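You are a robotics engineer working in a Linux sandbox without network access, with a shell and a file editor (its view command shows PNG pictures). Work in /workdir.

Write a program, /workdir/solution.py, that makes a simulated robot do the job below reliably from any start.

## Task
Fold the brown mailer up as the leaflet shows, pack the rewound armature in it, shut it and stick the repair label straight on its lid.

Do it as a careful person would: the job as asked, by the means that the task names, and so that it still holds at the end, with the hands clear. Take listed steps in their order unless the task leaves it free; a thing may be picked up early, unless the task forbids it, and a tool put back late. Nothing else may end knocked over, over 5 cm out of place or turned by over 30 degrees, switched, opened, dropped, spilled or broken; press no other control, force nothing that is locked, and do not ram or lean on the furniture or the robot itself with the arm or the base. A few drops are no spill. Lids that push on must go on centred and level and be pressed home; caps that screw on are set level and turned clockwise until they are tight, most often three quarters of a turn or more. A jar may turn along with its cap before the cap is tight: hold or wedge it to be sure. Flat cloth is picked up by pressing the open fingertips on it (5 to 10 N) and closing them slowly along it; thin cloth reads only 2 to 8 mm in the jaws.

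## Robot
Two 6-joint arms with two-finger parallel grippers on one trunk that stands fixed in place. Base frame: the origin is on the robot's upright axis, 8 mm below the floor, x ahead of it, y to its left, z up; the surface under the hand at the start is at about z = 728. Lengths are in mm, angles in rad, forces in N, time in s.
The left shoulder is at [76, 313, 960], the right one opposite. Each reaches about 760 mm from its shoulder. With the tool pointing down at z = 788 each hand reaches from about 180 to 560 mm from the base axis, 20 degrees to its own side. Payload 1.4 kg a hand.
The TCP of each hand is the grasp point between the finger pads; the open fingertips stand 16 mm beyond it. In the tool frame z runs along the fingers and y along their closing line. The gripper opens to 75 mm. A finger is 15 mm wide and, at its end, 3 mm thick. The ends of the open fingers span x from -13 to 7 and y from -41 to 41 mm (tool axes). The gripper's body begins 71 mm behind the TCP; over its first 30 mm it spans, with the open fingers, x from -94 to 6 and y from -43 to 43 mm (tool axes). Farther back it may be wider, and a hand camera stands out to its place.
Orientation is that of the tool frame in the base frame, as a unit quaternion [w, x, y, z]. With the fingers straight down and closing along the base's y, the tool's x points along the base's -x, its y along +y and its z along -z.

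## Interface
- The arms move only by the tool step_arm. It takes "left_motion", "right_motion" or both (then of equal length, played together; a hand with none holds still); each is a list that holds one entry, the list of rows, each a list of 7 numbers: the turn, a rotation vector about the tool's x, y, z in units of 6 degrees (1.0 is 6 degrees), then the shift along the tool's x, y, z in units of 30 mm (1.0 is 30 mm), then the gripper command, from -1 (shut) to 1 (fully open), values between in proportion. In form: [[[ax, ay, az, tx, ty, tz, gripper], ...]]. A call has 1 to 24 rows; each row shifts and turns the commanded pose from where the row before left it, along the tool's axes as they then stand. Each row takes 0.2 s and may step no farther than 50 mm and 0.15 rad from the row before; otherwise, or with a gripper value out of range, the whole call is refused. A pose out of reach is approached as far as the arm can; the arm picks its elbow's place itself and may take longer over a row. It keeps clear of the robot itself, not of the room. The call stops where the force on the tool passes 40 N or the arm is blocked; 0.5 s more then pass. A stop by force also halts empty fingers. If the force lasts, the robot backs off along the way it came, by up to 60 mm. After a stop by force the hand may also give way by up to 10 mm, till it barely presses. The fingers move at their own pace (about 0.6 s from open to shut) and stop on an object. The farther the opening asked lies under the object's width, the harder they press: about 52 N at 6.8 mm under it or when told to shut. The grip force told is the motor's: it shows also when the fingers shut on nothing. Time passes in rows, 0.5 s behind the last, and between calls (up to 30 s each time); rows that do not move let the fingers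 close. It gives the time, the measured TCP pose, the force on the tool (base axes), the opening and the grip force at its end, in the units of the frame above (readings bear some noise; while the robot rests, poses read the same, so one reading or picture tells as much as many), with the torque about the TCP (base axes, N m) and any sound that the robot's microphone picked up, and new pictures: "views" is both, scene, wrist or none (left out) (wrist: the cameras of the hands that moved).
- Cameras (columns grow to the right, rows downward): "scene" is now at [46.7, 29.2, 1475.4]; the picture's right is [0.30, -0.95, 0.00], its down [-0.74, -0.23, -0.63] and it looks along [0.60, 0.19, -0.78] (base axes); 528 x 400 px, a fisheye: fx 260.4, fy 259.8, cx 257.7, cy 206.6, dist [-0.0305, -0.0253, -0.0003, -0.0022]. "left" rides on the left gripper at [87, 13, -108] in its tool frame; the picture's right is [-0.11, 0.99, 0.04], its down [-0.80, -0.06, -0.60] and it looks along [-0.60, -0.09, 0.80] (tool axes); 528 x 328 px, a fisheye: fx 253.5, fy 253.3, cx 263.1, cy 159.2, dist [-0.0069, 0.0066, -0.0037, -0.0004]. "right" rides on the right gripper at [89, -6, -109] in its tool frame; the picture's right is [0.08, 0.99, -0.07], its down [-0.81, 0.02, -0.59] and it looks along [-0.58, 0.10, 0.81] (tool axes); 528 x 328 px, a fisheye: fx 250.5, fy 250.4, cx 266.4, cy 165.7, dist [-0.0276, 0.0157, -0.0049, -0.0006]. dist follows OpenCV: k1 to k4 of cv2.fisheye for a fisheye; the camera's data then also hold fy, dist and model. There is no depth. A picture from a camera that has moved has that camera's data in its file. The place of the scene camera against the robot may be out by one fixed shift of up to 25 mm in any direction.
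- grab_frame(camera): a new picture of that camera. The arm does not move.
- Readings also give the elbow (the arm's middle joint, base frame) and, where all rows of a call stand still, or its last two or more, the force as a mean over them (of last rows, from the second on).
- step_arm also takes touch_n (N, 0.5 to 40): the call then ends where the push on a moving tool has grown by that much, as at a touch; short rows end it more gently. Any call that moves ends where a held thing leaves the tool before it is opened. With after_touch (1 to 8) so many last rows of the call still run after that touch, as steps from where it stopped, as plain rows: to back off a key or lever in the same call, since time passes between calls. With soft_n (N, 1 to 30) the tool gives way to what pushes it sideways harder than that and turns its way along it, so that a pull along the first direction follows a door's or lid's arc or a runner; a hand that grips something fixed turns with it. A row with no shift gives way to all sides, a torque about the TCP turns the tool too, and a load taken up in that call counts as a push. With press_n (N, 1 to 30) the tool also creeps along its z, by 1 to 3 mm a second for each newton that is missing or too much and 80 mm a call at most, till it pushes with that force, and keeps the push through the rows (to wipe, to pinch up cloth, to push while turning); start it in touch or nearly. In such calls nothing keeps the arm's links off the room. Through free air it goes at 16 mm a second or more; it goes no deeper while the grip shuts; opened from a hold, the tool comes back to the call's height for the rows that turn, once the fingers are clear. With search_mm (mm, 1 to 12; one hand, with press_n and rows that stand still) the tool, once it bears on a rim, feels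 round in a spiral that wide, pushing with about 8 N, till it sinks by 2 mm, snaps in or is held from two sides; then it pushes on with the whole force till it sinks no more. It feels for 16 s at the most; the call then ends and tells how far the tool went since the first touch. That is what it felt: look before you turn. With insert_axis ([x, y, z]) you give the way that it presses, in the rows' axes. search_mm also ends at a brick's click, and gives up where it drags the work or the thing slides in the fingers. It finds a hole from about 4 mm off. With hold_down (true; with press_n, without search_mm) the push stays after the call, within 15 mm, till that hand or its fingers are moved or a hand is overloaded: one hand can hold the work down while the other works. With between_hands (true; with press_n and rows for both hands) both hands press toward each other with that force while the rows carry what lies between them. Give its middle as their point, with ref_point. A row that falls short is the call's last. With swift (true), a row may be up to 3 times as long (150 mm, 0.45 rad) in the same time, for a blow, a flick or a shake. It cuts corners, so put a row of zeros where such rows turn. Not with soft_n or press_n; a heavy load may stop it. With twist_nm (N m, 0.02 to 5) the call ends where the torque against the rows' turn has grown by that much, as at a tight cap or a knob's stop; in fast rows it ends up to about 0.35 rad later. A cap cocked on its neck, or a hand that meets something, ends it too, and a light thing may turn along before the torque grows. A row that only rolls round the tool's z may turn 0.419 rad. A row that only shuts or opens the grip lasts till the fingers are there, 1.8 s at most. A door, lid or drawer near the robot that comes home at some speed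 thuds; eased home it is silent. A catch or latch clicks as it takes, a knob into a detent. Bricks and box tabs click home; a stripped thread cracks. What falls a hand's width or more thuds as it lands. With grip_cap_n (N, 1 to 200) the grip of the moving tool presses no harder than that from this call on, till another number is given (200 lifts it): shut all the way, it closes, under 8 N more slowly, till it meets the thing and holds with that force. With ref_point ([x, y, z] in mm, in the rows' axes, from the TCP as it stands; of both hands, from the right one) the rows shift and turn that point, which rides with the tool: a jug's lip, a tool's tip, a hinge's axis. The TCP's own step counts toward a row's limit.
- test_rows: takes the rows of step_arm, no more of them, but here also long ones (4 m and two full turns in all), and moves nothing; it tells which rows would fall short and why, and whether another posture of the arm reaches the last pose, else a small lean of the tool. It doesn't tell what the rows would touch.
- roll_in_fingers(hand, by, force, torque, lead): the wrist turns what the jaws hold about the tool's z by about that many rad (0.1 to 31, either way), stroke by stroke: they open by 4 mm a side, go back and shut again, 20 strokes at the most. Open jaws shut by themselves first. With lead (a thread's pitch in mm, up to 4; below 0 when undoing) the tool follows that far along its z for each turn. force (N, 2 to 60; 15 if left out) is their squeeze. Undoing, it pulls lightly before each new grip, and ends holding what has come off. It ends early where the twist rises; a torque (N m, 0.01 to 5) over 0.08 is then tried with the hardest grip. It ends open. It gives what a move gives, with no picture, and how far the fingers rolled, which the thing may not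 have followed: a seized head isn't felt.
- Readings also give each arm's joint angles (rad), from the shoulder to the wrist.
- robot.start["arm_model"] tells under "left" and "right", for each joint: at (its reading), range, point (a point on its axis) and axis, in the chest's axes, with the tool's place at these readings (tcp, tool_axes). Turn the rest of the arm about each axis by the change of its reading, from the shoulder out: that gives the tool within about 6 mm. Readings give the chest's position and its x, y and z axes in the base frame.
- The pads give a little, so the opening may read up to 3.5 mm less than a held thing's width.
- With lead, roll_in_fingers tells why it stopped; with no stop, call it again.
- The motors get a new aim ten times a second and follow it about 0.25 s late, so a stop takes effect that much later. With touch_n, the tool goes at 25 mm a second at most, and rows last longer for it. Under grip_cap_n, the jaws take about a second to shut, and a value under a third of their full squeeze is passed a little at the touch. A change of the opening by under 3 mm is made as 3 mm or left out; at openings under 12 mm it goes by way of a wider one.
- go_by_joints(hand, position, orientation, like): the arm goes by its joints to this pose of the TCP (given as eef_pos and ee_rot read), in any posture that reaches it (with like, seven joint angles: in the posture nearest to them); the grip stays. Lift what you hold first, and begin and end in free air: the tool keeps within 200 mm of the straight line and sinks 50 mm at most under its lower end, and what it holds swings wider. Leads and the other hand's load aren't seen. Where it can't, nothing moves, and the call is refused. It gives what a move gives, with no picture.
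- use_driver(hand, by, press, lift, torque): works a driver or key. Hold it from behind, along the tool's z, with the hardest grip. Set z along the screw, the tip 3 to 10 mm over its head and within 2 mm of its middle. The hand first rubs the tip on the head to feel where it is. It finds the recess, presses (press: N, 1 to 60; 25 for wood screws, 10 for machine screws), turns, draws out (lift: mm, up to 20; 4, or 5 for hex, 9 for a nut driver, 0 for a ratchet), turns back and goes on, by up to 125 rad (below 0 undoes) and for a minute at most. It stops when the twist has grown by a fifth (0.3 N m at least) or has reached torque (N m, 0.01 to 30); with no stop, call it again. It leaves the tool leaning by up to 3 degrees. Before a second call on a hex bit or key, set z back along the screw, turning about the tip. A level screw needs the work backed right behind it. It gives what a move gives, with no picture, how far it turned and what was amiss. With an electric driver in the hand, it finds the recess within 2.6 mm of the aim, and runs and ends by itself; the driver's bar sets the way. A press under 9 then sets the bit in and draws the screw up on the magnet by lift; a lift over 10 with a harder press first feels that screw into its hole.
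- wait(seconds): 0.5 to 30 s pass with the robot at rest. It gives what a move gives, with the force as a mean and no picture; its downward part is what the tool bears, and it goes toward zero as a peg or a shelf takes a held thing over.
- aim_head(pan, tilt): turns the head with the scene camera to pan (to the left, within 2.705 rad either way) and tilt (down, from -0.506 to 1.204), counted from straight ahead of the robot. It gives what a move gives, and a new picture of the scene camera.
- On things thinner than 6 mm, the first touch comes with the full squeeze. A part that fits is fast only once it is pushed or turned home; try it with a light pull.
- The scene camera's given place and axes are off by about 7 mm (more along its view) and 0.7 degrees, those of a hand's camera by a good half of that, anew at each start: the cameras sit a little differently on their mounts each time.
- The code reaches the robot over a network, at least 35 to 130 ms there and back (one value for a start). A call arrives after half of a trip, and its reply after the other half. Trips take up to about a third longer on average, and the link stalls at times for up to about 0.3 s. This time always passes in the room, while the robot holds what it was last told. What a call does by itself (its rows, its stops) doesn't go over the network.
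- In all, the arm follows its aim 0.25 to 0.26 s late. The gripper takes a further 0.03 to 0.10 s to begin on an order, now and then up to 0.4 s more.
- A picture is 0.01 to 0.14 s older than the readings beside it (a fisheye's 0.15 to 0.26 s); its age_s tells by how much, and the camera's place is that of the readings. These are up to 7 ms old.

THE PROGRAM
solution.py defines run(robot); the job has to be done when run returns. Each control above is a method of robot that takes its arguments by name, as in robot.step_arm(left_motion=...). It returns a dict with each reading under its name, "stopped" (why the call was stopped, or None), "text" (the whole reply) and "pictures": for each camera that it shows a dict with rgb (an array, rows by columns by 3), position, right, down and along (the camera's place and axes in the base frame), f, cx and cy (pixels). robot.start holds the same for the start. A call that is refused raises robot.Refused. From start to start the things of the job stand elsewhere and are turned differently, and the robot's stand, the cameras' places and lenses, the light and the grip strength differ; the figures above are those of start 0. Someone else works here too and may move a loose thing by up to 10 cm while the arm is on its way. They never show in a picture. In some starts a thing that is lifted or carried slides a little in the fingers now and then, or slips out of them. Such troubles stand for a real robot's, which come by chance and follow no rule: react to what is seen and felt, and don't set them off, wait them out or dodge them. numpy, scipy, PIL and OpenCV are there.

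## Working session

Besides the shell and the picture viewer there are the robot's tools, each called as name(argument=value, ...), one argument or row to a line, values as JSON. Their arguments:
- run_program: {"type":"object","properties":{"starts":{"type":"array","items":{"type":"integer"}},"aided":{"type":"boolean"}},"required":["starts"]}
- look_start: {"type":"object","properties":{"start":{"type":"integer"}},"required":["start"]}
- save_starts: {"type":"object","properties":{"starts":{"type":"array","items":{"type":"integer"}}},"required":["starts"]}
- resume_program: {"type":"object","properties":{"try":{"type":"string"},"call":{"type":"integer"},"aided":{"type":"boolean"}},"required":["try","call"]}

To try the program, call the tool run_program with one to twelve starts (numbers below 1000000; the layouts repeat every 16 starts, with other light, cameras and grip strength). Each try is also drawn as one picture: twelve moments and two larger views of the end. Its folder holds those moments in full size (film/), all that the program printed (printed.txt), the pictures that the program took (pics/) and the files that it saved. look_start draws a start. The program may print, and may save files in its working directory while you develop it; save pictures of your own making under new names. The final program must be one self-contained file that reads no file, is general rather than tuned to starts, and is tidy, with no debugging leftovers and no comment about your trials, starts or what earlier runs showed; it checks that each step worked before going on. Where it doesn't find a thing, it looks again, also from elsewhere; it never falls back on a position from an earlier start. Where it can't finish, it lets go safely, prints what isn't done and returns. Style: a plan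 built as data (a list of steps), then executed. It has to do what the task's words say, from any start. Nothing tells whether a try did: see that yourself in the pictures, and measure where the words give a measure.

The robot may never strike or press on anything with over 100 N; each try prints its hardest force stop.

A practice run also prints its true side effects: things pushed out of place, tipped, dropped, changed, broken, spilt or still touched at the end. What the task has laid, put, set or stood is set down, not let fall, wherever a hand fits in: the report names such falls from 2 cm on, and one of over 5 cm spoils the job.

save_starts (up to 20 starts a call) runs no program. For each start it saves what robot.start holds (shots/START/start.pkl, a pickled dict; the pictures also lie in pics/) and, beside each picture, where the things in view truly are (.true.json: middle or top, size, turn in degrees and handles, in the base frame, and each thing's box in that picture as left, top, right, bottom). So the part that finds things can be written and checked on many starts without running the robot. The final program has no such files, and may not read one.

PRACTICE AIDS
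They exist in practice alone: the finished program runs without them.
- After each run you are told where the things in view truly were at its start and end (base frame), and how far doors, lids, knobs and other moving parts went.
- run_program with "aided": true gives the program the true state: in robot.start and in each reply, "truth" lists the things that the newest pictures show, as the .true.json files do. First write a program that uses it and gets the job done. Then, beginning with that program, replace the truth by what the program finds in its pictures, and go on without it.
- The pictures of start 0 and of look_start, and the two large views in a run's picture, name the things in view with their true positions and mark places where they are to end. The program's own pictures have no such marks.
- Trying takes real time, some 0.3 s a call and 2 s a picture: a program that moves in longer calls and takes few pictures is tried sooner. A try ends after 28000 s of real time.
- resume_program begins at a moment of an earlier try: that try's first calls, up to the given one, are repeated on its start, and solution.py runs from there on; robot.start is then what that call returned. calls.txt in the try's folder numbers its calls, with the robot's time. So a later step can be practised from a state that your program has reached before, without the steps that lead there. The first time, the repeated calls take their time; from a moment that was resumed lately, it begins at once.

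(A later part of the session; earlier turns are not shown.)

```bash
cd /workdir && cat src/d_vision.py src/e_track.py src/f_things.py
```

```text
# ---------------------------------------------------------------- pictures

class View:
    """A picture, and the pose (right, down, along) of the camera that took it."""

    def __init__(self, picture):
        self.rgb = np.ascontiguousarray(picture["rgb"])
        self.smooth = cv2.GaussianBlur(self.rgb.astype(np.float32), (0, 0), 0.6)
        self.focus, self.middle = vec(picture["f"], picture["fy"]), vec(picture["cx"], picture["cy"])
        self.lens = np.r_[np.asarray(picture["dist"])[::-1], 1.0]
        u, _, v = np.linalg.svd(np.c_[picture["right"], picture["down"], picture["along"]])
        self.pose = self.told = Pose(picture["position"], u @ v)
        self.fingers = []

    def project(self, points, pose=None):
        pose = pose or self.pose
        local = (np.asarray(points, float) - pose.p) @ pose.R
        across = np.hypot(local[..., 0], local[..., 1]) + 1e-9
        angle = np.arctan2(across, local[..., 2])
        radius = angle * np.polyval(self.lens, np.minimum(angle, 1.3) ** 2)
        return self.middle + self.focus * local[..., :2] * (radius / across)[..., None]

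    def rays(self, pixels):
        flat = (np.asarray(pixels, float) - self.middle) / self.focus
        angle = radius = np.linalg.norm(flat, axis=-1, keepdims=True) + 1e-9
        for _ in range(12):
            angle = radius / np.polyval(self.lens, np.minimum(angle, 1.3) ** 2)
        return np.concatenate([flat * np.sin(angle) / radius, np.cos(angle)], axis=-1) @ self.pose.R.T

    def on_level(self, pixels, z):
        rays = self.rays(pixels)
        return self.pose.p + rays * (z - self.pose.p[2]) / rays[..., 2:]

    def sample(self, pixels, image=None):
        pixels = np.asarray(pixels, np.float32)
        return cv2.remap(self.smooth if image is None else image, pixels[..., 0], pixels[..., 1], cv2.INTER_LINEAR)

    @cached_property
    def tints(self):
        """For each pixel how much warmer (red over blue) and redder (red over green) it is than the robot's grey,
        which shows at the foot of every picture, and how much lighter than the green bench."""
        red, green, blue = np.moveaxis(np.log(self.smooth + 4), 2, 0)
        grey = np.s_[-30:, red.shape[1] // 2 - 50:red.shape[1] // 2 + 50]
        warm, red = (tint - np.median(tint[grey]) for tint in (red - blue, red - green))
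        return warm, red, green - np.median(green[red <= max(-0.15, np.percentile(red, 2))])


# Evidence of a stuff in a view: 1 where it shows, -1 where it does not.

def all_of(*tests):
    return np.float32(np.clip(np.minimum.reduce(tests), -1, 1))


def card(view):
    """About 0 on the dark hands, which may hide the card."""
    warm, red, light = view.tints
    brown = all_of((warm - 0.22) / 0.08, (red + 0.06) / 0.08)
    return np.where((red > -0.13) & (light < -0.45) & (brown < 0), 0.1 * brown, brown)


def not_bench(view):
    return all_of((view.tints[1] + 0.12) / 0.08)


def copper(view):
    warm, red, _ = view.tints
    return all_of((warm - 0.35) / 0.25, (red - 0.1) / 0.2)


def paper(view):
    warm, red, light = view.tints
    return all_of((light + 0.05) / 0.2, (red + 0.12) / 0.06, (0.27 - warm) / 0.08)


def dark_grey(view):
    _, red, light = view.tints
    return all_of((-0.3 - light) / 0.15, (red + 0.2) / 0.08)


def peak_of(scores):
    """For each row the place of its highest score, between the columns, and whether that is a true peak."""
    best = scores.argmax(axis=1)
    rows, k = np.arange(len(best)), np.clip(best, 1, scores.shape[1] - 2)
    before, at, after = scores[rows, k - 1], scores[rows, k], scores[rows, k + 1]
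    return k + np.clip((before - after) / (2 * (before - 2 * at + after) - 1e-9), -0.5, 0.5), k == best


def across_edges(view, pose, points, normals, along):
    """The pixels of edge points and the unit directions in the picture that lead outward across the edge."""
    pixels = view.project(points, pose)
    tangents = view.project(points + along, pose) - pixels
    across = np.c_[-tangents[:, 1], tangents[:, 0]] / (np.linalg.norm(tangents, axis=1, keepdims=True) + 1e-9)
    outward = ((view.project(points + normals, pose) - pixels) * across).sum(axis=1)
    return pixels, across * np.sign(outward)[:, None]


# A camera's pose in the mailer's frame, the weights of a twist away from it, and the share of the outline found.
Sighting = namedtuple("Sighting", "pose weights found")


def sight_blank(view, box, doubt=(0.1, 0.1, 0.1, 30, 30, 30)):
    """Fit the camera's pose to the outline of the flat blank, which is expected at box."""
    pose = guess = box.inverse() * view.pose
    _, red, light = view.tints
    layers = np.dstack([card(view), not_bench(view), np.float32(np.expm1(red + 0.05) * np.exp(light))])
    for reach in (20, 12, 7, 4, 3):
        # An edge that faces the camera shows down to the bench; any other ends at the card's top.
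        facing = ((pose.p - BLANK_POINTS) * BLANK_NORMALS).sum(axis=1) > 0
        points = BLANK_POINTS + np.where(facing, -CARD / 2, CARD / 2)[:, None] * Z
        pixels, across = across_edges(view, pose, points, BLANK_NORMALS, np.cross(BLANK_NORMALS, Z))
        steps = np.arange(-reach - 3, reach + 3.01, 0.5)
        profiles = view.sample(pixels[:, None] + steps[None, :, None] * across[:, None], layers)
        brown, other, tint = np.moveaxis(profiles, 2, 0)
        card_to_bench = (brown[:, :-12] > 0.2) & (other[:, 12:] < -0.2)
        scores = np.where(card_to_bench, tint[:, 4:-8] - tint[:, 8:-4], 0)
        place, good = peak_of(scores)
        good &= scores.max(axis=1) > 0.06
        edges = (pixels + (steps[6] + 0.5 * place)[:, None] * across)[good]

        def misses(twist):
            moved = pose.nudged(twist)
            return np.r_[((view.project(points[good], moved) - edges) * across[good]).sum(axis=1),
                         guess.twist_to(moved) / doubt]

        fit = least_squares(misses, np.zeros(6), loss="cauchy", f_scale=max(0.5, reach / 5),
                            x_scale=(0.01, 0.01, 0.01, 2, 2, 2))
        pose = pose.nudged(fit.x)
    spread = 0.3 * np.linalg.pinv(fit.jac.T @ fit.jac) + np.diag(vec(0.0015, 0.0015, 0.0015, 0.4, 0.4, 0.4) ** 2)
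    return Sighting(pose, np.linalg.cholesky(np.linalg.inv(spread)).T, np.sum(abs(fit.fun[:-6]) < 1) / len(points))


# One look at the blank by a hand's camera: the joint readings, the camera's told place on the hand, what it saw.
Shot = namedtuple("Shot", "arm q mount sighting")


def mounted(tip, mount, error):
    return tip * mount.nudged(error)


def fit_errors(arms, shots, box):
    """The blank's pose and the arms' errors that explain the shots, and the misfit that is left."""
    spreads = np.concatenate(list(ERROR_TERMS.values()))
    cuts = np.cumsum([len(spread) for spread in ERROR_TERMS.values()])[:-1]
    postures = [shot.arm.posture(shot.q) for shot in shots]

    def unpack(x):
        errors = {arm: dict(zip(ERROR_TERMS, np.split(part * spreads, cuts)))
                  for arm, part in zip(arms, np.split(x[4:], len(arms)))}
        return flat_pose(*(np.r_[box.p, box.yaw] + x[:4] * (20, 20, 10, 3))), errors

    def misses(x):
        place, errors = unpack(x)
        out = [x]
        for (arm, q, mount, sighting), posture in zip(shots, postures):
            camera = mounted(arm.true_pose(q, errors[arm], posture), mount, errors[arm]["camera"])
            out.append(sighting.weights @ sighting.pose.twist_to(place.inverse() * camera))
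        return np.concatenate(out)

    fit = least_squares(misses, np.zeros(4 + len(arms) * len(spreads)), loss="soft_l1", f_scale=2.0, max_nfev=12)
    fit_errors.last = fit, unpack  # DEV
    return *unpack(fit.x), float(np.sqrt(np.mean(fit.fun[len(fit.x):] ** 2)))


# ---------------------------------------------------------------- following the mailer while it is folded

NAMES = list(PANELS)
CORNERS = [np.array([(x, y, z) for x, y in panel.outline for z in (0, CARD)]) for panel in PANELS.values()]
EDGE_POINTS, EDGE_NORMALS, EDGE_FREE = (np.concatenate(part) for part in zip(*MARKS.values()))
EDGE_OWNERS = np.concatenate([np.full(len(points), k) for k, (points, _, _) in enumerate(MARKS.values())])
HALF = 260                                           # half the side of the maps below, at 1 mm a cell


def panel_map():
    cells = np.full((2 * HALF, 2 * HALF), 255, np.uint8)
    for k, panel in enumerate(PANELS.values()):
        cv2.fillPoly(cells, [np.int32(np.round(panel.outline)) + HALF], k)
    return cells


PANEL_MAP = panel_map()


class CloseUp:
    """A view redrawn without the lens's bend, centred on a point, with 1 mm to a pixel at that point."""

    def __init__(self, view, point, stuff=card):
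        along = unit(point - view.pose.p)
        right = unit(np.cross(view.pose.R[:, 1], along))
        self.pose = Pose(view.pose.p, np.c_[right, np.cross(along, right), along])
        self.focus = max(150.0, norm(point - view.pose.p))
        self.weight = min(1.0, 300 / self.focus)
        rows, columns = np.mgrid[-HALF:HALF, -HALF:HALF]
        pixels = view.project(self.pose(np.dstack([columns, rows, np.full(rows.shape, self.focus)])))
        self.evidence = view.sample(pixels, stuff(view))
        for corners in view.fingers:
            hidden = cv2.convexHull(np.int32(np.clip(self.project(corners), -9999, 9999)))
            cv2.fillConvexPoly(self.evidence, hidden, 0)
        self.inner = np.float32(ndimage.minimum_filter(self.evidence, 7) > 0)
        self.shade = view.sample(pixels, np.log(view.smooth[..., :2].sum(axis=2) + 30))

    def project(self, points):
        local = (points - self.pose.p) @ self.pose.R
        return HALF + self.focus * local[..., :2] / np.maximum(local[..., 2:], 10)

    def outline_score(self, slabs):
        """How much more card than background the slabs cover."""
        mask = np.zeros(self.evidence.shape, np.uint8)
        for corners in slabs:
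            cv2.fillConvexPoly(mask, cv2.convexHull(np.int32(16 * self.project(corners))), 1, shift=4)
        return cv2.mean(self.evidence, mask)[0] * cv2.countNonZero(mask)

    def edge_score(self, origins, axes):
        """How well the panels' visible edges lie on changes of shade within the card."""
        R, eye = axes[EDGE_OWNERS], self.pose.p
        points = origins[EDGE_OWNERS] + np.einsum("nij,nj->ni", R, EDGE_POINTS)
        outward, face = np.einsum("nij,nj->ni", R, EDGE_NORMALS), R[:, :, 2]
        rays = points - eye
        corner = -np.sign((rays * outward).sum(axis=1) * (rays * face).sum(axis=1))
        points = points + (CARD / 2 * corner * EDGE_FREE)[:, None] * face
        eyes, flat_rays = np.einsum("kij,ki->kj", axes, eye - origins)[:, None], (points - eye) @ axes
        share = (CARD / 2 - eyes[..., 2]) / (flat_rays[..., 2] + 1e-9)
        x, y = (np.clip(eyes[..., k] + share * flat_rays[..., k] + HALF + 0.5, 0, 2 * HALF - 1).astype(int)
                for k in (0, 1))
        seen = ~((PANEL_MAP[y, x] == np.arange(len(axes))[:, None]) & (share > 0) & (share < 0.98)).any(axis=0)
        pixels = self.project(points[seen])
        tangents = self.project(points[seen] + np.cross(outward[seen], face[seen])) - pixels
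        lengths = np.linalg.norm(tangents, axis=1) + 1e-6
        across = 1.2 * np.c_[-tangents[:, 1], tangents[:, 0]] / lengths[:, None]
        sides = np.float32([pixels + across, pixels - across])
        shade, inner = (cv2.remap(image, sides, None, cv2.INTER_LINEAR) for image in (self.shade, self.inner))
        step = (np.tanh(abs(shade[0] - shade[1]) / 0.15) - 0.25) * inner.min(axis=0)
        return float(step @ np.minimum(lengths, 1.0))


def climb(score, best, low, high, steps):
    """The values between low and high that score best: by sweeps, then by a cloud of trials that shrinks."""
    for k in 2 * list(range(len(best))):
        trials = np.tile(best, (int((high[k] - low[k]) / steps[k]) + 2, 1))
        trials[1:, k] = np.linspace(low[k], high[k], len(trials) - 1)
        best = max(trials, key=score)
    dice, spread = np.random.default_rng(0), np.diag((0.6 * steps) ** 2)
    for _ in range(12):
        trials = dice.multivariate_normal(best, spread, 24)
        elite = np.array(sorted(trials, key=score)[-5:])
        spread = 0.6 * spread + 0.4 * (elite - best).T @ (elite - best) / len(elite)
        best = elite.mean(axis=0)
    return best


def likeness(close_ups, box, folds):
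    poses = [box * pose for pose in panel_poses(folds).values()]
    slabs = [pose(corners) for pose, corners in zip(poses, CORNERS)]
    origins, axes = np.array([pose.p for pose in poses]), np.array([pose.R for pose in poses])
    return sum(view.weight * (view.outline_score(slabs) + 10 * view.edge_score(origins, axes)) for view in close_ups)


def fit_mailer(views, box, folds, ranges, reach=12.0):
    """The mailer's pose and folds that explain the views best; ranges names the creases that may have moved."""
    close_ups = [CloseUp(view, box((0, 10, 45))) for view in views]

    def unpack(x):
        return flat_pose(x[-3], x[-2], box.p[2], x[-1]), {**folds, **dict(zip(ranges, x))}

    place, slack = vec(*box.p[:2], box.yaw), vec(reach, reach, 3 + reach / 4)
    low, high = np.array([*ranges.values(), *zip(place - slack, place + slack)]).T
    guess = np.clip(vec(*(folds.get(name, 0) for name in ranges), *place), low, high)
    steps = vec(*[3] * len(ranges), *np.maximum(slack / 12, (3, 3, 1.5)))
    return unpack(climb(lambda x: likeness(close_ups, *unpack(x)), guess, low, high, steps))


# ---------------------------------------------------------------- finding the things

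CELL = 4.0
GRID = np.dstack(np.meshgrid(np.arange(0, 900, CELL), np.arange(-760, 760, CELL), indexing="ij"))
FEEDER_HEIGHT = 75.0
CORE = 18.0                                          # the armature's greatest radius


def oblong(x0, x1, half_width):
    return [(x0, half_width), (x1, half_width), (x1, -half_width), (x0, -half_width)]


LABEL = oblong(-33, 33, 35)                          # x leads from the label's foot to its head
FEEDER = oblong(-9, 109, 60)                         # in the label's frame

# How a thing looks from above: its height, and patches of (stuff, weight, outlines, outlines left out).
BLANK_LOOK = CARD, [(card, 1.0, [panel.outline for panel in PANELS.values()], [])]
ARMATURE_LOOK = CORE, [(not_bench, 0.1, [oblong(-40, 38, 13), oblong(38, 58, 7)], []),
                       (not_bench, -0.4, [oblong(-95, 95, 36)],
                        [oblong(-50, 45, 23), oblong(45, 66, 17), oblong(-80, 80, 11)]),
                       (dark_grey, 0.2, [oblong(-24, 20, 10), oblong(43, 56, 5)], []),
                       (copper, -0.1, [oblong(-18, 14, 10)], []),
                       (copper, 0.2, [oblong(-40, -31, 9), oblong(27, 36, 9)], [])]
LABEL_LOOK = FEEDER_HEIGHT, [(paper, 0.4, [oblong(-28, 28, 30)], []),
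                             (dark_grey, 0.4, [oblong(-5, 105, 56)], [oblong(-40, 40, 42)]),
                             (not_bench, -0.2, [oblong(0, 130, 100)], [oblong(-40, 115, 80)])]


def top_view(view, image, z):
    return view.sample(view.project(np.dstack([GRID, np.full(GRID.shape[:2], z)])), image)


def paint(shape, outlines, origin):
    """A mask of the outlines on a grid of cells whose first one lies at origin."""
    mask = np.zeros(shape, np.uint8)
    for outline in outlines:
        cv2.fillPoly(mask, [np.int32(16 * (np.array(outline)[:, :2] - origin)[:, ::-1] / CELL)], 1, shift=4)
    return mask


def cells_near(point, radius):
    return np.linalg.norm(GRID - point[:2], axis=2) < radius


def spot(view, look, level, region, yaws=range(-180, 180, 5)):
    """The pose within a region of cells at which a thing best fits the view, and how well, from -1 to 1."""
    height, patches = look
    half = int(max(norm(corner) for patch in patches for outline in patch[2] for corner in outline) / CELL) + 1
    maps = {stuff: np.pad(top_view(view, stuff(view), level + height), half) for stuff, *_ in patches}
    found = []
    for yaw in yaws:
        scores = np.where(region, 0.0, -2.0)
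        for stuff, weight, *outlines in patches:
            inside, left_out = (paint([2 * half + 1] * 2, [outline @ turn(Z, -yaw)[:2, :2] for outline in part],
                                      -half * CELL) for part in outlines)
            mask = np.float32(inside > left_out)
            scores = scores + cv2.matchTemplate(maps[stuff], mask, cv2.TM_CCORR) * weight / mask.sum()
        cell = np.unravel_index(scores.argmax(), scores.shape)
        found.append((flat_pose(*GRID[cell], level, yaw), scores[cell]))
    return max(found, key=lambda item: item[1])


class Bench:
    """Where the bench is, and how far each place on it is from the things that are not to be touched."""

    def __init__(self, view, box, armature, label):
        green = ndimage.binary_opening(top_view(view, not_bench(view), box.p[2]) < -0.3, iterations=2)
        loose = self.cover([box(corners[::2]) for corners in CORNERS] + [laid(armature, oblong(-80, 80, 25))])
        free = ndimage.binary_closing(green | ndimage.binary_dilation(loose, iterations=5), iterations=4)
        parts = ndimage.label(free)[0]
        top = self.cover([cv2.convexHull(np.float32(GRID[green & (parts == np.median(parts[loose]))]))[:, 0]])
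        self.support = CELL * ndimage.distance_transform_edt(top)
        standing = ndimage.binary_opening(top & ~free, iterations=5) | self.cover([laid(label, FEEDER)])
        self.clearance = CELL * ndimage.distance_transform_edt(~standing)

    @staticmethod
    def cover(outlines):
        return paint(GRID.shape[:2], outlines, GRID[0, 0]) > 0

    @staticmethod
    def least(field, points):
        cells = (np.atleast_2d(points)[:, :2] - GRID[0, 0]) / CELL
        return ndimage.map_coordinates(field, cells.T, order=1, mode="nearest").min()


def laid(pose, outline):
    return pose([(x, y, 0) for x, y in outline])
```

```bash
cd /workdir && cat dev/harness.py dev/devtools.py dev/rec.py dev/show.py dev/force.py mk.sh sum.sh last.sh; cat runs/101_start2/out.txt | cut -c1-260
```

```text
# development harness: runs PLAN[FIRST:LAST], logs truth against belief, saves the job's state after each step
import time as _time
def true_things(job,cams=('scene',)):
    job.robot.tag='dev'; T={}
    for c in cams:
        for t in job.robot.grab_frame(camera=c).get('truth',[]): T[t['name']]=t
    job.robot.tag=''; return T
FOLDNAME={'front wall':'front','back wall':'back','lid':'lid','tuck flap':'tuck'}
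for s_,n_ in ((-1,'left'),(1,'right')):
    for a_,b_ in (('outer wall','outer'),('wall top','top'),('inner wall','inner'),('front ear','front ear'),('back ear','back ear'),('lid wing','wing')): FOLDNAME[n_+' '+a_]=(b_,s_)
def report(job,tag='',T=None):
    T=T or job.robot.truth; m=T.get('brown mailer'); o=[]
    if m and job.box:
        true=flat_pose(*(vec(*m['centre'])-1.5*Z),m['yaw']) if job.folds.get('lid',0)<60 else true_box(T)
        if 'learn' in tag: o+=['frame',true.p-job.box.p]; job.dev=job.box*true.inverse()
        e=job.box.inverse()*getattr(job,'dev',Pose())*true; b=tuple(int(v) for v in(*true.p[:2],true.yaw))
        if ':' in tag: o+=[b]
        if max(*abs(e.p[:2]),abs(e.yaw))>1.5: o+=[f'err {e.p[0]:.0f},{e.p[1]:.0f},{e.yaw:.0f}']
        if m['tilt']>1: o+=[f"tilt {m['tilt']}"]
    for n,t in sorted(T.items()):
        if 'now' in t:
            k=SHORT[n[13:]]; b=job.folds.get(FOLDNAME[n[13:]],0)
            if abs(t['now']-_SEEN.get(k,0))>2.5 or 'look' in tag and abs(b-t['now'])>9: o.append(f"{k}={t['now']:.0f}"+(f"({b:.0f})" if abs(b-t['now'])>3 and 'look' in tag else '')); _SEEN[k]=t['now']
    if ':' in tag: note(*(f'UNR {k[0]}:{k[1]}{k[2]}{v}' for k,v in _UN.items()),f'#{job.robot.n}',tag,*o); print(); _UN.clear()
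    else: note(tag,*o)
def peek(job,tag=''):
    true_things(job,('right','left','scene')); report(job,' .'+tag)
def label_report(job,seen=None):
    T={**job.robot.truth,**({} if seen else true_things(job,('left','scene')))}; t=T.get('repair label'); true=flat_pose(*t['centre'],t['yaw']+90); m=T['brown mailer lid']
    if seen: e=seen.inverse()*job.dev*true; note('lab.err',e.p,wrap((job.dev*true).yaw-bearing(seen.R[:,1])+90),'tilt',t['tilt'])
    else:
        b=true_box(T); e=(b*LABEL_PLACE).inverse()*true; note('LAB',e.p,e.yaw,'tilt',t['tilt'],'z',np.array(t['foot_top_z'])-b.p[2],'lid',m['now'])
def feeder(job):
    T=true_things(job,('scene','right')); l=T.get('repair label',{}); note('feeder',T.get('label feeder',{}).get('centre'),l.get('centre'),l.get('tilt'))
def true_box(T):
    w=T['brown mailer front wall']; yaw=bearing(-vec(*w['axis'])); return flat_pose(*(w['pivot']+46.4*turn(Z,yaw)[:,1]-1.5*Z),yaw)
def save_state(job,k):
    r=job.robot; job.robot=None
    class P(pickle.Pickler):
        def persistent_id(s,o): return o.__name__ if isinstance(o,type) and globals().get(o.__name__) is o else None
    with open(f'state{k}.pkl','wb') as f: P(f).dump((job,r.n))
    job.robot=r
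def load_state(path):
    class U(pickle.Unpickler):
        def persistent_load(s,n): return globals()[n]
    return U(open(path,'rb')).load()
def run(robot):
    robot=dev_start(robot); first=0
    if RESUME:
        import glob
        first=RESUME[1]; job,robot.n=load_state(glob.glob(f'/workdir/runs/{RESUME[0]}*/state{first}.pkl')[0]); job.robot=robot; job.__dict__={**Job(robot).__dict__,**job.__dict__} if 'arm_model' in robot.start else {'lid_bent':0,**job.__dict__}
    else: job=Job(robot)
    for k,step in list(enumerate(PLAN))[first:LAST]:
        try: ok=perform(job,step)
        except Exception as e:
            note('CRASH',repr(e),[(f.name,f.lineno) for f in traceback.extract_tb(e.__traceback__)[1:7]]); ok=False
        report(job,f'{k}:{step.action.__name__}')
        if not ok: break
        save_state(job,k+1)
    note('cpu',_time.process_time())
import sys, pickle, re, traceback
np.set_printoptions(precision=1, suppress=True, linewidth=200)
def note(*a):
    print(re.sub(r' +',' ',' '.join(f'{x:.1f}' if isinstance(x,float) else str(x) for x in a)).replace('[ ','['),flush=True,end=' | ')
def dev_start(robot):
    sys.stdout=open('out.txt','w',buffering=1)
    return Rec(robot)
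SHORT={'front wall':'F','back wall':'B','lid':'lid','tuck flap':'tuck'}
for s_ in ('left','right'):
    for a_,b_ in (('outer wall','o'),('wall top','t'),('inner wall','i'),('front ear','fe'),('back ear','be'),('lid wing','w')): SHORT[s_+' '+a_]=s_[0].upper()+b_
_SEEN={}; _ALL={}
def truth(rig,cams=('scene',),tag='',show=True):
    T={}; rig.robot.tag=tag
    for c in cams:
        for t in rig.robot.grab_frame(camera=c).get('truth',[]): T[t['name']]=t
    rig.robot.tag=''
    m=T.get('brown mailer')
    for n,sg in (('front',-1),('back',1)):
        w=T.get(f'brown mailer {n} wall')
        if w and not m:
            yaw=bearing(sg*vec(*w['axis'])); m={'centre':w['pivot']-sg*46.4*turn(Z,yaw)[:,1],'yaw':yaw,'tilt':0}
    ang={SHORT[n[13:]]:int(t['now']) for n,t in T.items() if 'now' in t}
    box=flat_pose(m['centre'][0],m['centre'][1],m['centre'][2]-1.4,m['yaw']) if m else None
    snd=re.findall(r'^.*(?:sound|heard).*$',rig.heard,re.M); rig.heard=''
    if m: ang['box']=tuple(int(v) for v in (*m['centre'],m['yaw'],m['tilt']))
    if show:
        new={k:v for k,v in sorted(ang.items()) if np.abs(np.subtract(v,_SEEN.get(k,0))).max()>1}; _SEEN.update(new)
        note(f'#{rig.robot.n}',tag,' '.join(f'{k}={v}' for k,v in new.items()),*snd)
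    _ALL.update(ang); ang=dict(_ALL)
    return box,ang,T
def dev_rig(robot,start):
    robot=dev_start(robot); rig=Rig(robot); errs,p,yaw=pickle.load(open(f'/workdir/cal/{start}.pkl','rb'))
    for a,e in zip(rig.arms,errs): a.errors=e; a.read(robot.start); rig.rebase(a)
    rig.box=flat_pose(*p,yaw); return rig
def AT(rig,p,R,F=ZERO,gap=None): return Aim(rig.box*Pose(p,R),rig.box.R@vec(*F),gap)
def where(rig,a): return f"{a.name[0]} {(rig.box.inverse()*a.pose).p} F{rig.box.R.T@a.push()}"
import os
def mark(rig,name):
    st=[{k:v for k,v in a.__dict__.items()} for a in rig.arms]
    def enc(v):
        if isinstance(v,Pose): return ('P',v.p,v.R)
        if isinstance(v,Aim): return ('A',[enc(u) for u in v])
        return ('V',v)
    extra={k:enc(v) for k,v in rig.__dict__.items() if k not in('robot','left','right','arms')}
    pickle.dump(([{k:enc(v) for k,v in s.items()} for s in st],extra,rig.robot.n),open(f'/workdir/cal/{name}.pkl','wb'))
    note('MARK',name,rig.robot.n)
def resume(robot,name):
    robot=dev_start(robot); st,extra,n=pickle.load(open(f'/workdir/cal/{name}.pkl','rb'))
    def dec(v): return Pose(v[1],v[2]) if v[0]=='P' else Aim(*[dec(u) for u in v[1]]) if v[0]=='A' else v[1]
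    rig=Rig.__new__(Rig); rig.robot=robot; robot.n=n; rig.arms=[]
    for s in st:
        a=Arm.__new__(Arm); a.__dict__.update({k:dec(v) for k,v in s.items()}); rig.arms.append(a)
    rig.left,rig.right=rig.arms; rig.__dict__.update({k:dec(v) for k,v in extra.items()}); return rig
def upd(rig,tag='',cams=('right','left','scene')):
    b,ang,_=truth(rig,cams,tag)
    if b: rig.box=flat_pose(*b.p[:2],rig.box.p[2],b.yaw)
    return ang
_UN={}
def unreached(a,aim,q,lean):
    t=a.true_pose(q).twist_to(aim.pose)
    f=[f for f in traceback.extract_stack() if f.name not in('unreached','row_to','move','travel','park','<listcomp>','<dictcomp>','push_against','settle')][-1]
    if (norm(t[:3])>.17 or norm(t[3:])>2) and f.name!='calibrate':
        k=(f.name,f.lineno,a.name[0]); _UN[k]=max(_UN.get(k,(0,)),(int(np.degrees(norm(t[:3]))),int(norm(t[3:])),'plate' if lean else ''.join(str(j+1) for j in range(6) if q[j]<max(a.low[j]+.05,ELBOW_BENT[j]+.01) or q[j]>a.high[j]-.05)))
def stopped(r):
    note('STOPPED',(r['stopped'] or '')[11:85],*[l[:5]+l[60:] for l in r['text'].split('\n') if 'short by' in l],[f[1:3] for f in traceback.extract_stack()[-4:-2]])
import pickle as _pk
class Rec:
    """development wrapper: logs every call and reply"""
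    def __init__(s,r):
        s._r=r; s.start=r.start; s.Refused=r.Refused; s.n=0; s.tag=''; s.truth={}
        s.f=open('log.pkl','wb'); _pk.dump(('start',{},r.start,''),s.f); s.f.flush()
    def __getattr__(s,name):
        f=getattr(s._r,name)
        def g(**kw):
            s.n+=1
            o=f(**kw); s.truth.update({t['name']:t for t in o.get('truth') or []}); _pk.dump((name,kw,o,s.tag),s.f); s.f.flush(); return o
        return g
# show.py RUN STEP FROM TO : tips in the believed box frame at the end of each call
import sys; sys.path.insert(0,'/workdir/dev')
from core import *
from geo import log
import glob
np.set_printoptions(precision=0,suppress=True,linewidth=200)
L=log(sys.argv[1]); d=glob.glob(f'/workdir/runs/{sys.argv[1]}*')[0]
job,n=load_state(sys.argv[2] if '/' in sys.argv[2] else f'{d}/state{sys.argv[2]}.pkl'); off=int(open(d+'/calls.txt').read().strip().split('\n')[-1].split()[0])-(len(L)-1)
I=lambda v:' '.join(str(int(round(x))) for x in v)
for i in range(int(sys.argv[3]),min(int(sys.argv[4])+1,len(L)+off)):
    nm,kw,o,tag=L[i-off]
    if nm=='grab_frame':
        cv2.imwrite(f'/workdir/tmp/p{i}.png',o['pictures'][kw['camera']]['rgb'][...,::-1]); print(i,kw['camera'],end='; '); continue
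    for a in job.arms:
        if a.name+'_motion' in kw:
            a.read(o); print(i,a.name[0],len(kw[a.name+'_motion'][0]),'p',I(job.box.inverse()(a.pose.p)),'gap',a.gap,'q',I(np.degrees(a.q)),'F',I(o[a.name+'_force']),o.get('heard') or '')
# force.py RUN STATEFILE FROM TO [hand]: tips and spring force (box frame) after each move; RUN must have been resumed at STATEFILE
import sys; sys.path.insert(0,'/workdir/dev')
from core import *
from geo import log
import glob
L=log(sys.argv[1]); job,n=load_state(sys.argv[2]); d=glob.glob(f'/workdir/runs/{sys.argv[1]}*')[0]
off=int(open(d+'/calls.txt').read().strip().split('\n')[-1].split()[0])-(len(L)-1)
for i in range(n+1,min(int(sys.argv[4])+1,len(L)+off)):
    nm,kw,o,tag=L[i-off]
    for a in job.arms:
        if nm=='go_by_joints' and kw['hand']==a.name:
            w,*v=kw['orientation']; a.command=Pose(kw['position'],rotation(unit(v)*2*math.atan2(norm(v),w)))*Pose(TIP)
        if a.name+'_motion' in kw:
            for r in kw[a.name+'_motion'][0]: a.command=a.command*Pose(-TIP)*Pose(30*vec(*r[3:6]),rotation(math.radians(6)*vec(*r[:3])))*Pose(TIP)
            a.read(o)
            if i>=int(sys.argv[3]) and a.name[0] in (sys.argv[5] if len(sys.argv)>5 else 'lr'):
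                J=job.box.R.T@a.jacobian(a.q)[3:]; s=a.solve(a.command,a.q,true=False)[0]-a.q
                T={SHORT[t['name'][13:]]:t['now'] for k in range(1,4) if i+k-off<len(L) for t in L[i+k-off][2].get('truth') or [] if 'now' in t}
                print(i,a.name[0],job.box.inverse()(a.pose.p).round(),a.gap,'F',job.box.R.T@a.push(),'C',np.diag(J/SPRINGS@J.T),'T',(s*SPRINGS/1000),*[f'{k}={T[k]}' for k in sys.argv[6:] if k in T])
#!/bin/bash
# mk.sh [LAST [RUN STEP [extra.py]]] : development build of the whole plan
cd /workdir; R=None; [ -n "$2" ] && R="('$2',$3)"
cat src/*.py dev/rec.py dev/devtools.py dev/harness.py > dev/core.py
(cat dev/core.py; echo "LAST=${1:-99}; RESUME=$R"; [ -n "$4" ] && cat $4) > solution.py; python3 -m py_compile solution.py
#!/bin/bash
# sum.sh [FROM [TO]]: brief account of runs; steps with trouble in full
cd /workdir; python3 - "$@" <<'PY'
import sys,glob,re
runs=sorted(glob.glob('runs/[0-9]*')); a=sys.argv[1:]
runs=[r for r in runs if int(a[0])<=int(r[5:8])<=int(a[-1] if len(a)>1 else 999)] if a else runs[-1:]
for r in runs:
    try: t=open(r+'/out.txt').read()
    except OSError: t=open(r+'/printed.txt').read()
    L=t.strip().split('\n'); steps=re.findall(r'#(\d+) (\d+):',t)
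    print('==',r[5:],'last',steps[-1] if steps else None,'stops',t.count('STOPPED'),*re.findall(r'LAB [^|]*',t)[-1:])
    for l in L:
        if not re.search(r'#\d+ \d+:',l) and not l.startswith('cpu') or 'CRASH' in l: print('   ',l[-900:])
PY
#!/bin/bash
# last.sh [n]: out.txt of the latest run (all its starts)
N=${1:-$(ls /workdir/runs | tail -1 | cut -c1-3)}
for d in /workdir/runs/${N}_*; do echo "== $(basename $d)"; cat $d/out.txt; done
survey [0.93, 0.91, 0.58] | #5 0:wake (406, 101, -117) err 6,-9,0 | 
calib 8 1.6 | #25 1:learn_roughly frame [0.5 -1. 1.3] (406, 101, -117) | 
survey [0.92, 0.9, 0.52] | survey [0.92, 0.86, 0.48] | survey [0.93, 0.89, 0.59] | places [342. 5. 724.2] [385. 70. 724.2] | aside [510. 400. 724.2] -45.0 58.4 | armature [596. 280. 724.2] 65.0 0.6 | #46 2:clear_way (406, 101, -117) err -1,3,0 | 
402 102 -117 | 320 36 -118 | 308 18 -112 | STOPPED row 5 (right hand): the force on the tool passed its limit at 40 N (the re [(1075, 'turn_sideways'), (1055, 'slide_blank')] | 305 0 -109 | STOPPED row 12 (right hand): the force on the tool passed its limit at
calib 21 1.0 | #198 4:learn_exactly frame [3.8 -0.1 0.3] (340, -6, -14) | 
 look err 2,1,-0 |  .free err 2,1,-0 tilt 5 B=5 | bench 0.5 [-0.8 0.2 -0.4] | #230 5:raise_front (339, -6, -14) B=23 F=48 | 
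 .under err 0,2,-0 F=142 Lfe=-12 Rfe=-12 |  .both err 0,2,-0 B=136 Lfe=-17 Rfe=-17 |  .down err 0,2,-0 B=145 F=88 Lbe=-20 Lfe=-4 Rbe=-20 Rfe=-4 |  look err 4,1,-0 B=86 Lbe=-8(0) Rbe=-8(0) | #255 6:crease_walls (335, -11, -17) err 4,1,-0 | 
#264 7:turn_to_face (384, 67, -85) err 2,-5,-1 B=83 F=85 | 
 look |  .ear err -2,1,-0 F=77 Lfe=172 |  .ear err -1,3,-1 B=74 Lbe=144 Lfe=102 |  look F=86 Lbe=85(74) Lfe=102(87) | UNR push_ear:1316l(23, 0, 'plate') UNR push_ear:1317l(21, 0, 'plate') #293 8:fold_ears (387, 67, -86) | 
 look Lbe=85(74) Lfe=102(87) |  .ear F=80 Rfe=169 |  .ear Rbe=150 Rfe=100 |  look F=86 Lbe=85(74) Lfe=102(87) Rbe=89 | #322 9:fold_ears (388, 67, -86) | 
 .tilt err 3,1,-1 tilt 4 B=81 |  .scooped err -4,1,0 B=90 Ri=10 Ro=26 Rt=11 |  .rolled err -3,2,1 Rfe=90 Ri=80 Ro=88 Rt=77 |  .open err -3,2,1 Ri=110 Rt=70 |  .drawn err -3,2,1 Ri=108 Rt=72 | False |  look err -3,1,-0 B=86 Lbe=85(74) Lfe=102(87) Ri=62(90) Ro=4
#367 10:roll_side (388, 63, -85) err -3,1,-0 | 
cpu 50.3 | 
```

```bash
cd /workdir && sed -n 4p runs/101_start2/out.txt; echo; ls runs/101_start2 runs/101_start2/film; for s in 1 4 5; do echo == $s; cat runs/101_start$s/out.txt | cut -c1-520; done
```

```text
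402 102 -117 | 320 36 -118 | 308 18 -112 | STOPPED row 5 (right hand): the force on the tool passed its limit at 40 N (the re [(1075, 'turn_sideways'), (1055, 'slide_blank')] | 305 0 -109 | STOPPED row 12 (right hand): the force on the tool passed its limit at 40 N (the r [(1075, 'turn_sideways'), (1055, 'slide_blank')] | 299 -11 -105 | 308 -7 -109 | 304 -18 -105 | 324 34 -106 | STOPPED row 20 (left hand): the force on the tool passed its limit at 40 N (the re [(1075, 'turn_sideways'), (1055, 'slide_blank')] | 340 -30 -39 | 320 12 -16 | 338 -3 -14 | #146 3:turn_sideways (340, -6, -14) | 

runs/101_start2:
calls.txt
film
film.png
log.pkl
out.txt
pics
printed.txt
solution.py
state1.pkl
state10.pkl
state2.pkl
state3.pkl
state4.pkl
state5.pkl
state6.pkl
state7.pkl
state8.pkl
state9.pkl

runs/101_start2/film:
00_0s.png
01_35s.png
02_77s.png
03_120s.png
04_203s.png
05_275s.png
06_352s.png
07_391s.png
08_473s.png
09_538s.png
10_579s.png
11_607s.png
== 1
survey [0.94, 0.87, 0.96] | #5 0:wake (443, 70, -62) err -19,-12,-0 | 
calib 8 1.3 | #25 1:learn_roughly frame [1.5 3.3 2.2] (443, 70, -62) | 
survey [0.87, 0.89, 0.95] | places [352. -15. 722.3] [395. 20. 722.3] | #28 2:clear_way (443, 70, -62) err -0,-2,-0 | 
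443 66 -61 | 371 27 -60 | 365 -23 -13 | 350 -14 -16 | #56 3:turn_sideways (355, -15, -17) err 5,-3,0 | 
calib 24 1.1 | #108 4:learn_exactly frame [7.7 -0.7 0.5] (355, -15, -17) | 
 look err 3,-1,1 |  .free err 2,1,1 tilt 5 B=5 | bench 1.6 [1.3 0.2 -0.6] | #140 5:raise_front (355, -12, -17) err 2,2,1 B=22 F=47 | 
 .under err 2,2,1 F=142 Lfe=-11 Rfe=-11 |  .both err 2,2,1 B=135 Lfe=-14 Rfe=-14 |  .down err 2,2,1 B=145 F=86 Lbe=-20 Lfe=-1 Rbe=-20 Rfe=-1 |  look err 3,2,0 B=86 Lbe=-8(0) Rbe=-8(0) | #165 6:crease_walls (352, -17, -18) err 3,2,0 | 
#176 7:turn_to_face (398, 16, -84) err 3,-5,0 | 
 look |  .ear F=79 Lfe=169 |  .ear B=74 Lbe=153 Lfe=100 |  look F=85 Lbe=90 | UNR push_ear:1316l(15, 0, 'plate') UNR push_ear:1317l(14, 0, 'plate') #205 8:fold_ears (400, 17, -85) | 
 look |  .ear F=78 Rfe=172 |  .ear Rbe=154 Rfe=102 |  look F=85 Rbe=91(87) | #234 9:fold_ears (402, 16, -84) | 
 .tilt err 2,-1,-0 tilt 3 B=82 |  .scooped err -3,-0,1 B=89 Ri=10 Ro=24 Rt=12 |  .rolled err -2,-0,1 Rfe=91 Ri=62 Ro=89 Rt=96 |  .open err -2,-1,1 Ri=105 Rt=75 |  .drawn err -2,-1,1 F=88 Ri=99 Rt=82 | True |  look Ri=84(90) Rt=95(90) | #281 10:roll_side (405, 10, -85) | 
 .tilt err -2,1,1 tilt 7 |  .scooped err 1,2,0 Li=9 Lo=28 Lt=10 |  .rolled err -0,2,0 Lfe=94 Li=59 Lo=90 Lt=99 |  .open Lfe=89 Li=104 Lt=76 |  .drawn Li=99 Lt=82 | True |  look Li=84(90) Lt=95(90) | #325 11:roll_side (404, 14, -84) | 
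 look | armature [556. 356. 724.] 0.0 0.8 |  . err -2,-7,2 | [-0.8 5.8 22.7] -0.7 0 | #350 12:pack (397, 15, -83) err -2,-7,2 | 
 look err 1,-3,0 | #364 13:fold_wing (397, 15, -83) err 1,-3,0 Lw=93 | 
 look err -1,-2,0 | #377 14:fold_wing (397, 15, -83) err -1,-2,0 Rw=92 | 
 look |  .tuck err -2,8,-1 tuck=77 | #396 15:fold_tuck (406, 18, -84) err -2,8,-0 tuck=43 | 
 look |  .-1,0 lid=7 tuck=58 |  .-1,-0 tuck=76 |  .2,-0 tuck=95 |  .1,-0 tuck=114 |  .-0,1 tuck=124 |  .2,-1 lid=11 |  .0,1 lid=17 |  .1,1 lid=27 |  .-1,-0 lid=35 tuck=129 |  .-2,-1 lid=42 |  .-1,-3 lid=52 tuck=134 |  .0,-1 lid=63 tuck=129 |  .pressed lid=92 tuck=88 |  look tuck=88(112) | #463 16:shut_lid (405, 17, -84) | 
label [314. -394.6 800. ] -12.8 0.8 1.0 | lab.err [4.4 3.2 -0.6] 1.0 tilt 0 | pinch [25, 27, 24, 23, 20, -90, 21, 31, 29, 26] | 60 [398.1 18.8 722.3] -84.9 | peel [-10.1 -28.3 40.5] 0.0 | #480 17:take_label (405, 17, -84) | 
 look err -2,-1,1 tuck=88(112) | in hand [2.3 7.8 25. ] [-2.3 48.3 9.6] 0.2 | lab.err [20.6 -6.3 -29.7] -15.0 tilt 70 | lay the label on the lid: the label is not in the hand
STOPPED left w 2 (row 2: the arm would meet the other arm; short by 38.0 mm and 0.122 rad) [(868, 'park'), (857, 'travel')] | UNR let_go:876l(4, 2, '34') UNR let_go:877l(11, 10, '34') #503 18:lay_label (405, 17, -84) err -2,-1,1 | 
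cpu 71.2 | 
== 4
survey [0.89, 0.93, 0.94] | #5 0:wake (442, 21, -55) err -12,9,-1 | 
calib 8 0.7 | #25 1:learn_roughly frame [-0.7 8. -3.2] (442, 21, -55) | 
survey [0.95, 0.92, 0.97] | places [332. -15. 716.7] [395. 100. 716.7] | aside [350. 440. 716.7] 0.0 48.0 | armature [360. 256. 716.7] -5.0 0.6 | #43 2:clear_way (442, 21, -55) | 
443 13 -54 | 304 -10 -54 | 315 -38 -20 | 331 -17 -13 | #69 3:turn_sideways (330, -12, -13) err -0,-2,0 | 
calib 21 1.1 | #121 4:learn_exactly frame [-1.1 3.7 -1.8] (330, -12, -13) | 
 look err -2,-0,-0 |  .free err -2,1,-0 tilt 5 B=6 | bench 0.6 [2.2 0.1 -0.3] | #152 5:raise_front (329, -12, -13) err -3,-1,-0 B=23 F=48 | 
 .under err -3,-1,-0 F=144 Lfe=-16 Rfe=-16 |  .both err -3,-1,-0 B=135 Lfe=-20 Rfe=-20 |  .down err -3,-1,-0 B=145 F=95 Lbe=-20 Lfe=-7 Rbe=-20 |  look B=86 F=86 Lbe=-8(0) Rbe=-8(0) Rfe=-7(0) | #177 6:crease_walls (325, -16, -14) | 
#189 7:turn_to_face (388, 102, -84) err 2,-5,-1 | 
 look err -2,0,0 |  .ear err -2,0,0 F=78 Lfe=172 |  .ear err -1,3,-2 B=74 Lbe=142 Lfe=102 |  look err -2,0,-1 F=86 Lbe=83(74) Lfe=102(90) | UNR push_ear:1316l(16, 0, 'plate') UNR push_ear:1317l(14, 0, 'plate') #218 8:fold_ears (391, 101, -86) err -2,0,-1 | 
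 look err -3,1,-1 Lbe=83(74) Lfe=102(90) |  .ear err -3,1,-1 F=80 Rfe=159 |  .ear err -3,1,-1 B=64 Rbe=157 Rfe=94 |  look B=67 F=86 Lbe=83(74) Lfe=102(90) Rbe=93(109) | #247 9:fold_ears (392, 101, -86) | 
 .tilt err 4,0,-1 tilt 3 B=82 |  .scooped err -3,1,-1 B=90 Ri=10 Ro=24 Rt=11 |  .rolled err -1,6,2 Rfe=91 Ri=52 Ro=90 Rt=99 | STOPPED row 3 (right hand): the held thing left the tool; the commanded pose is no [(1425, 'roll_side'), (1395, 'latch_side')] |  .open err -2,4,1 Ri=97 Rt=75 |  .drawn err -2,4,1 | False |  look err -3,-0,0 B=85 Lbe=83(74) Lfe=102(90) Rbe=89 Ri=55(90) Ro=50 Rt=58(90) | roll the right side wall over its ears: the side wall did not lock
#296 10:roll_side (394, 98, -85) err -3,-0,0 | 
cpu 41.8 | 
== 5
survey [0.4, 0.9, 0.42] | survey [0.42, 0.9, 0.5] | survey [0.39, 0.88, 0.79] | #11 0:wake (292, -140, 114) err 14,21,0 | 
calib 8 2.5 | #31 1:learn_roughly frame [-12.2 2.5 -0.6] (292, -140, 114) | 
survey [0.41, 0.91, 0.39] | survey [0.42, 0.91, 0.56] | places [352. -45. 722.1] [395. 20. 722.1] | aside [350. 420. 722.1] 45.0 51.4 | armature [344. 196. 722.1] 55.0 0.7 | #49 2:clear_way (292, -140, 114) err 5,1,-1 | 
307 -146 114 | 376 -19 113 | 379 -52 28 | 375 -59 7 | 352 -56 -16 | #84 3:turn_sideways (338, -53, -16) err -2,0,-0 | 
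calib 24 1.3 | #136 4:learn_exactly frame [-7.9 -6.4 -1.9] (338, -53, -16) | 
 look err -2,-2,0 |  .free err -2,-2,0 tilt 6 B=6 | bench 1.5 [-0.1 1.9 -0.2] | #169 5:raise_front (337, -53, -17) err -3,-2,-1 B=22 F=48 | 
 .under err -3,-2,-1 F=144 Lfe=-16 Rfe=-16 |  .both err -3,-2,-1 B=136 Lfe=-21 Rfe=-21 |  .down err -3,-2,-1 B=144 F=98 Lbe=-19 Lfe=-8 Rbe=-19 Rfe=-8 |  look err 3,-1,-1 B=85 F=86 Lbe=-8(0) Rbe=-8(0) | #194 6:crease_walls (334, -55, -17) err 3,-1,-1 | 
#204 7:turn_to_face (383, 8, -84) err 6,-4,-1 | 
 look |  .ear F=81 Lfe=170 |  .ear B=72 Lbe=158 Lfe=101 |  look F=86 Lbe=94(90) Lfe=101(91) | UNR push_ear:1316l(16, 0, 'plate') UNR push_ear:1317l(13, 0, 'plate') #233 8:fold_ears (384, 8, -84) | 
 look Lfe=101(91) |  .ear err 2,2,-1 F=77 Rfe=172 |  .ear err 2,3,-1 Rbe=151 Rfe=102 |  look F=87 Lfe=101(91) Rbe=89(98) | #262 9:fold_ears (388, 6, -84) | 
 .tilt err 6,-1,-0 tilt 2 B=81 |  .scooped B=87 lid=3 Ri=12 Ro=24 Rt=13 |  .rolled Rfe=93 Ri=60 Ro=90 Rt=98 |  .open err 2,0,-0 tilt 2 B=89 Rfe=89 Ri=105 Rt=75 |  .drawn err 2,0,1 Ri=99 Rt=82 | True |  look Lfe=101(91) lid=0 Ri=84(90) Rt=95(90) | #302 10:roll_side (392, -4, -84) | 
 .tilt err -1,2,-1 tilt 6 |  .scooped err 4,1,-1 Li=8 Lo=28 Lt=9 |  .rolled err 3,3,-2 Lfe=93 Li=60 Lo=90 Lt=98 |  .open err 3,2,-2 F=89 Lfe=89 Li=100 Lt=81 |  .drawn err 3,2,-2 | True |  look Li=85(90) Lt=94(90) | #347 11:roll_side (397, -1, -83) | 
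 look | armature [348. 424. 723.4] 45.0 0.7 |  . err 2,-2,-2 | [8.7 -9.5 20.9] -1.0 0 | #375 12:pack (395, -2, -84) err 2,-2,-2 | 
 look | #388 13:fold_wing (394, -2, -84) err 1,-2,-1 Lw=92 | 
 look | #405 14:fold_wing (394, -3, -84) Rw=91 | 
 look err 2,-1,-1 |  .tuck err 3,7,-0 tilt 2 Lbe=90 tuck=81 | #423 15:fold_tuck (404, -2, -84) err 2,9,-1 tuck=44 | 
 look err 2,-1,-1 |  .-2,-2 err 2,-1,-1 lid=8 tuck=61 |  .0,-2 err 2,-1,-1 tuck=79 |  .1,0 err 2,-1,-1 tuck=96 |  .-1,-2 err 2,-1,-1 tuck=123 |  .0,-2 err 2,-1,-1 lid=4 tuck=132 |  .3,-1 err 2,-1,-1 lid=12 tuck=128 |  .-0,2 err 2,-1,-1 lid=18 |  .-3,4 err 2,-1,-1 lid=24 |  .-0,2 err 2,-1,-1 lid=37 |  .-2,2 err 2,-1,-1 lid=45 |  .-0,-1 err 2,-1,-1 lid=56 |  .3,1 err 2,0,-1 lid=70 tuck=122 |  .pressed err 2,0,-1 lid=92 tuck=88 |  look tuck=88(113) | UNR bend_flap:1659l(22, 12, '34') UNR bend_flap:1661l(22, 12, '34') 
label [694.6 -346.2 799. ] -100.2 0.2 0.4 | lab.err [178.5 -195.3 -0.1] 133.6 tilt 0 | label [695. -284.4 799. ] -179.2 0.2 0.2 | lab.err [227.1 199.6 -0.1] -147.4 tilt 0 | label [695.3 -286.2 799. ] -179.0 0.2 0.2 | lab.err [228.1 196.9 -0.1] -147.7 tilt 0 | take the label: the label was not found
#506 17:take_label (405, -1, -84) | 
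cpu 73.4 | 
```

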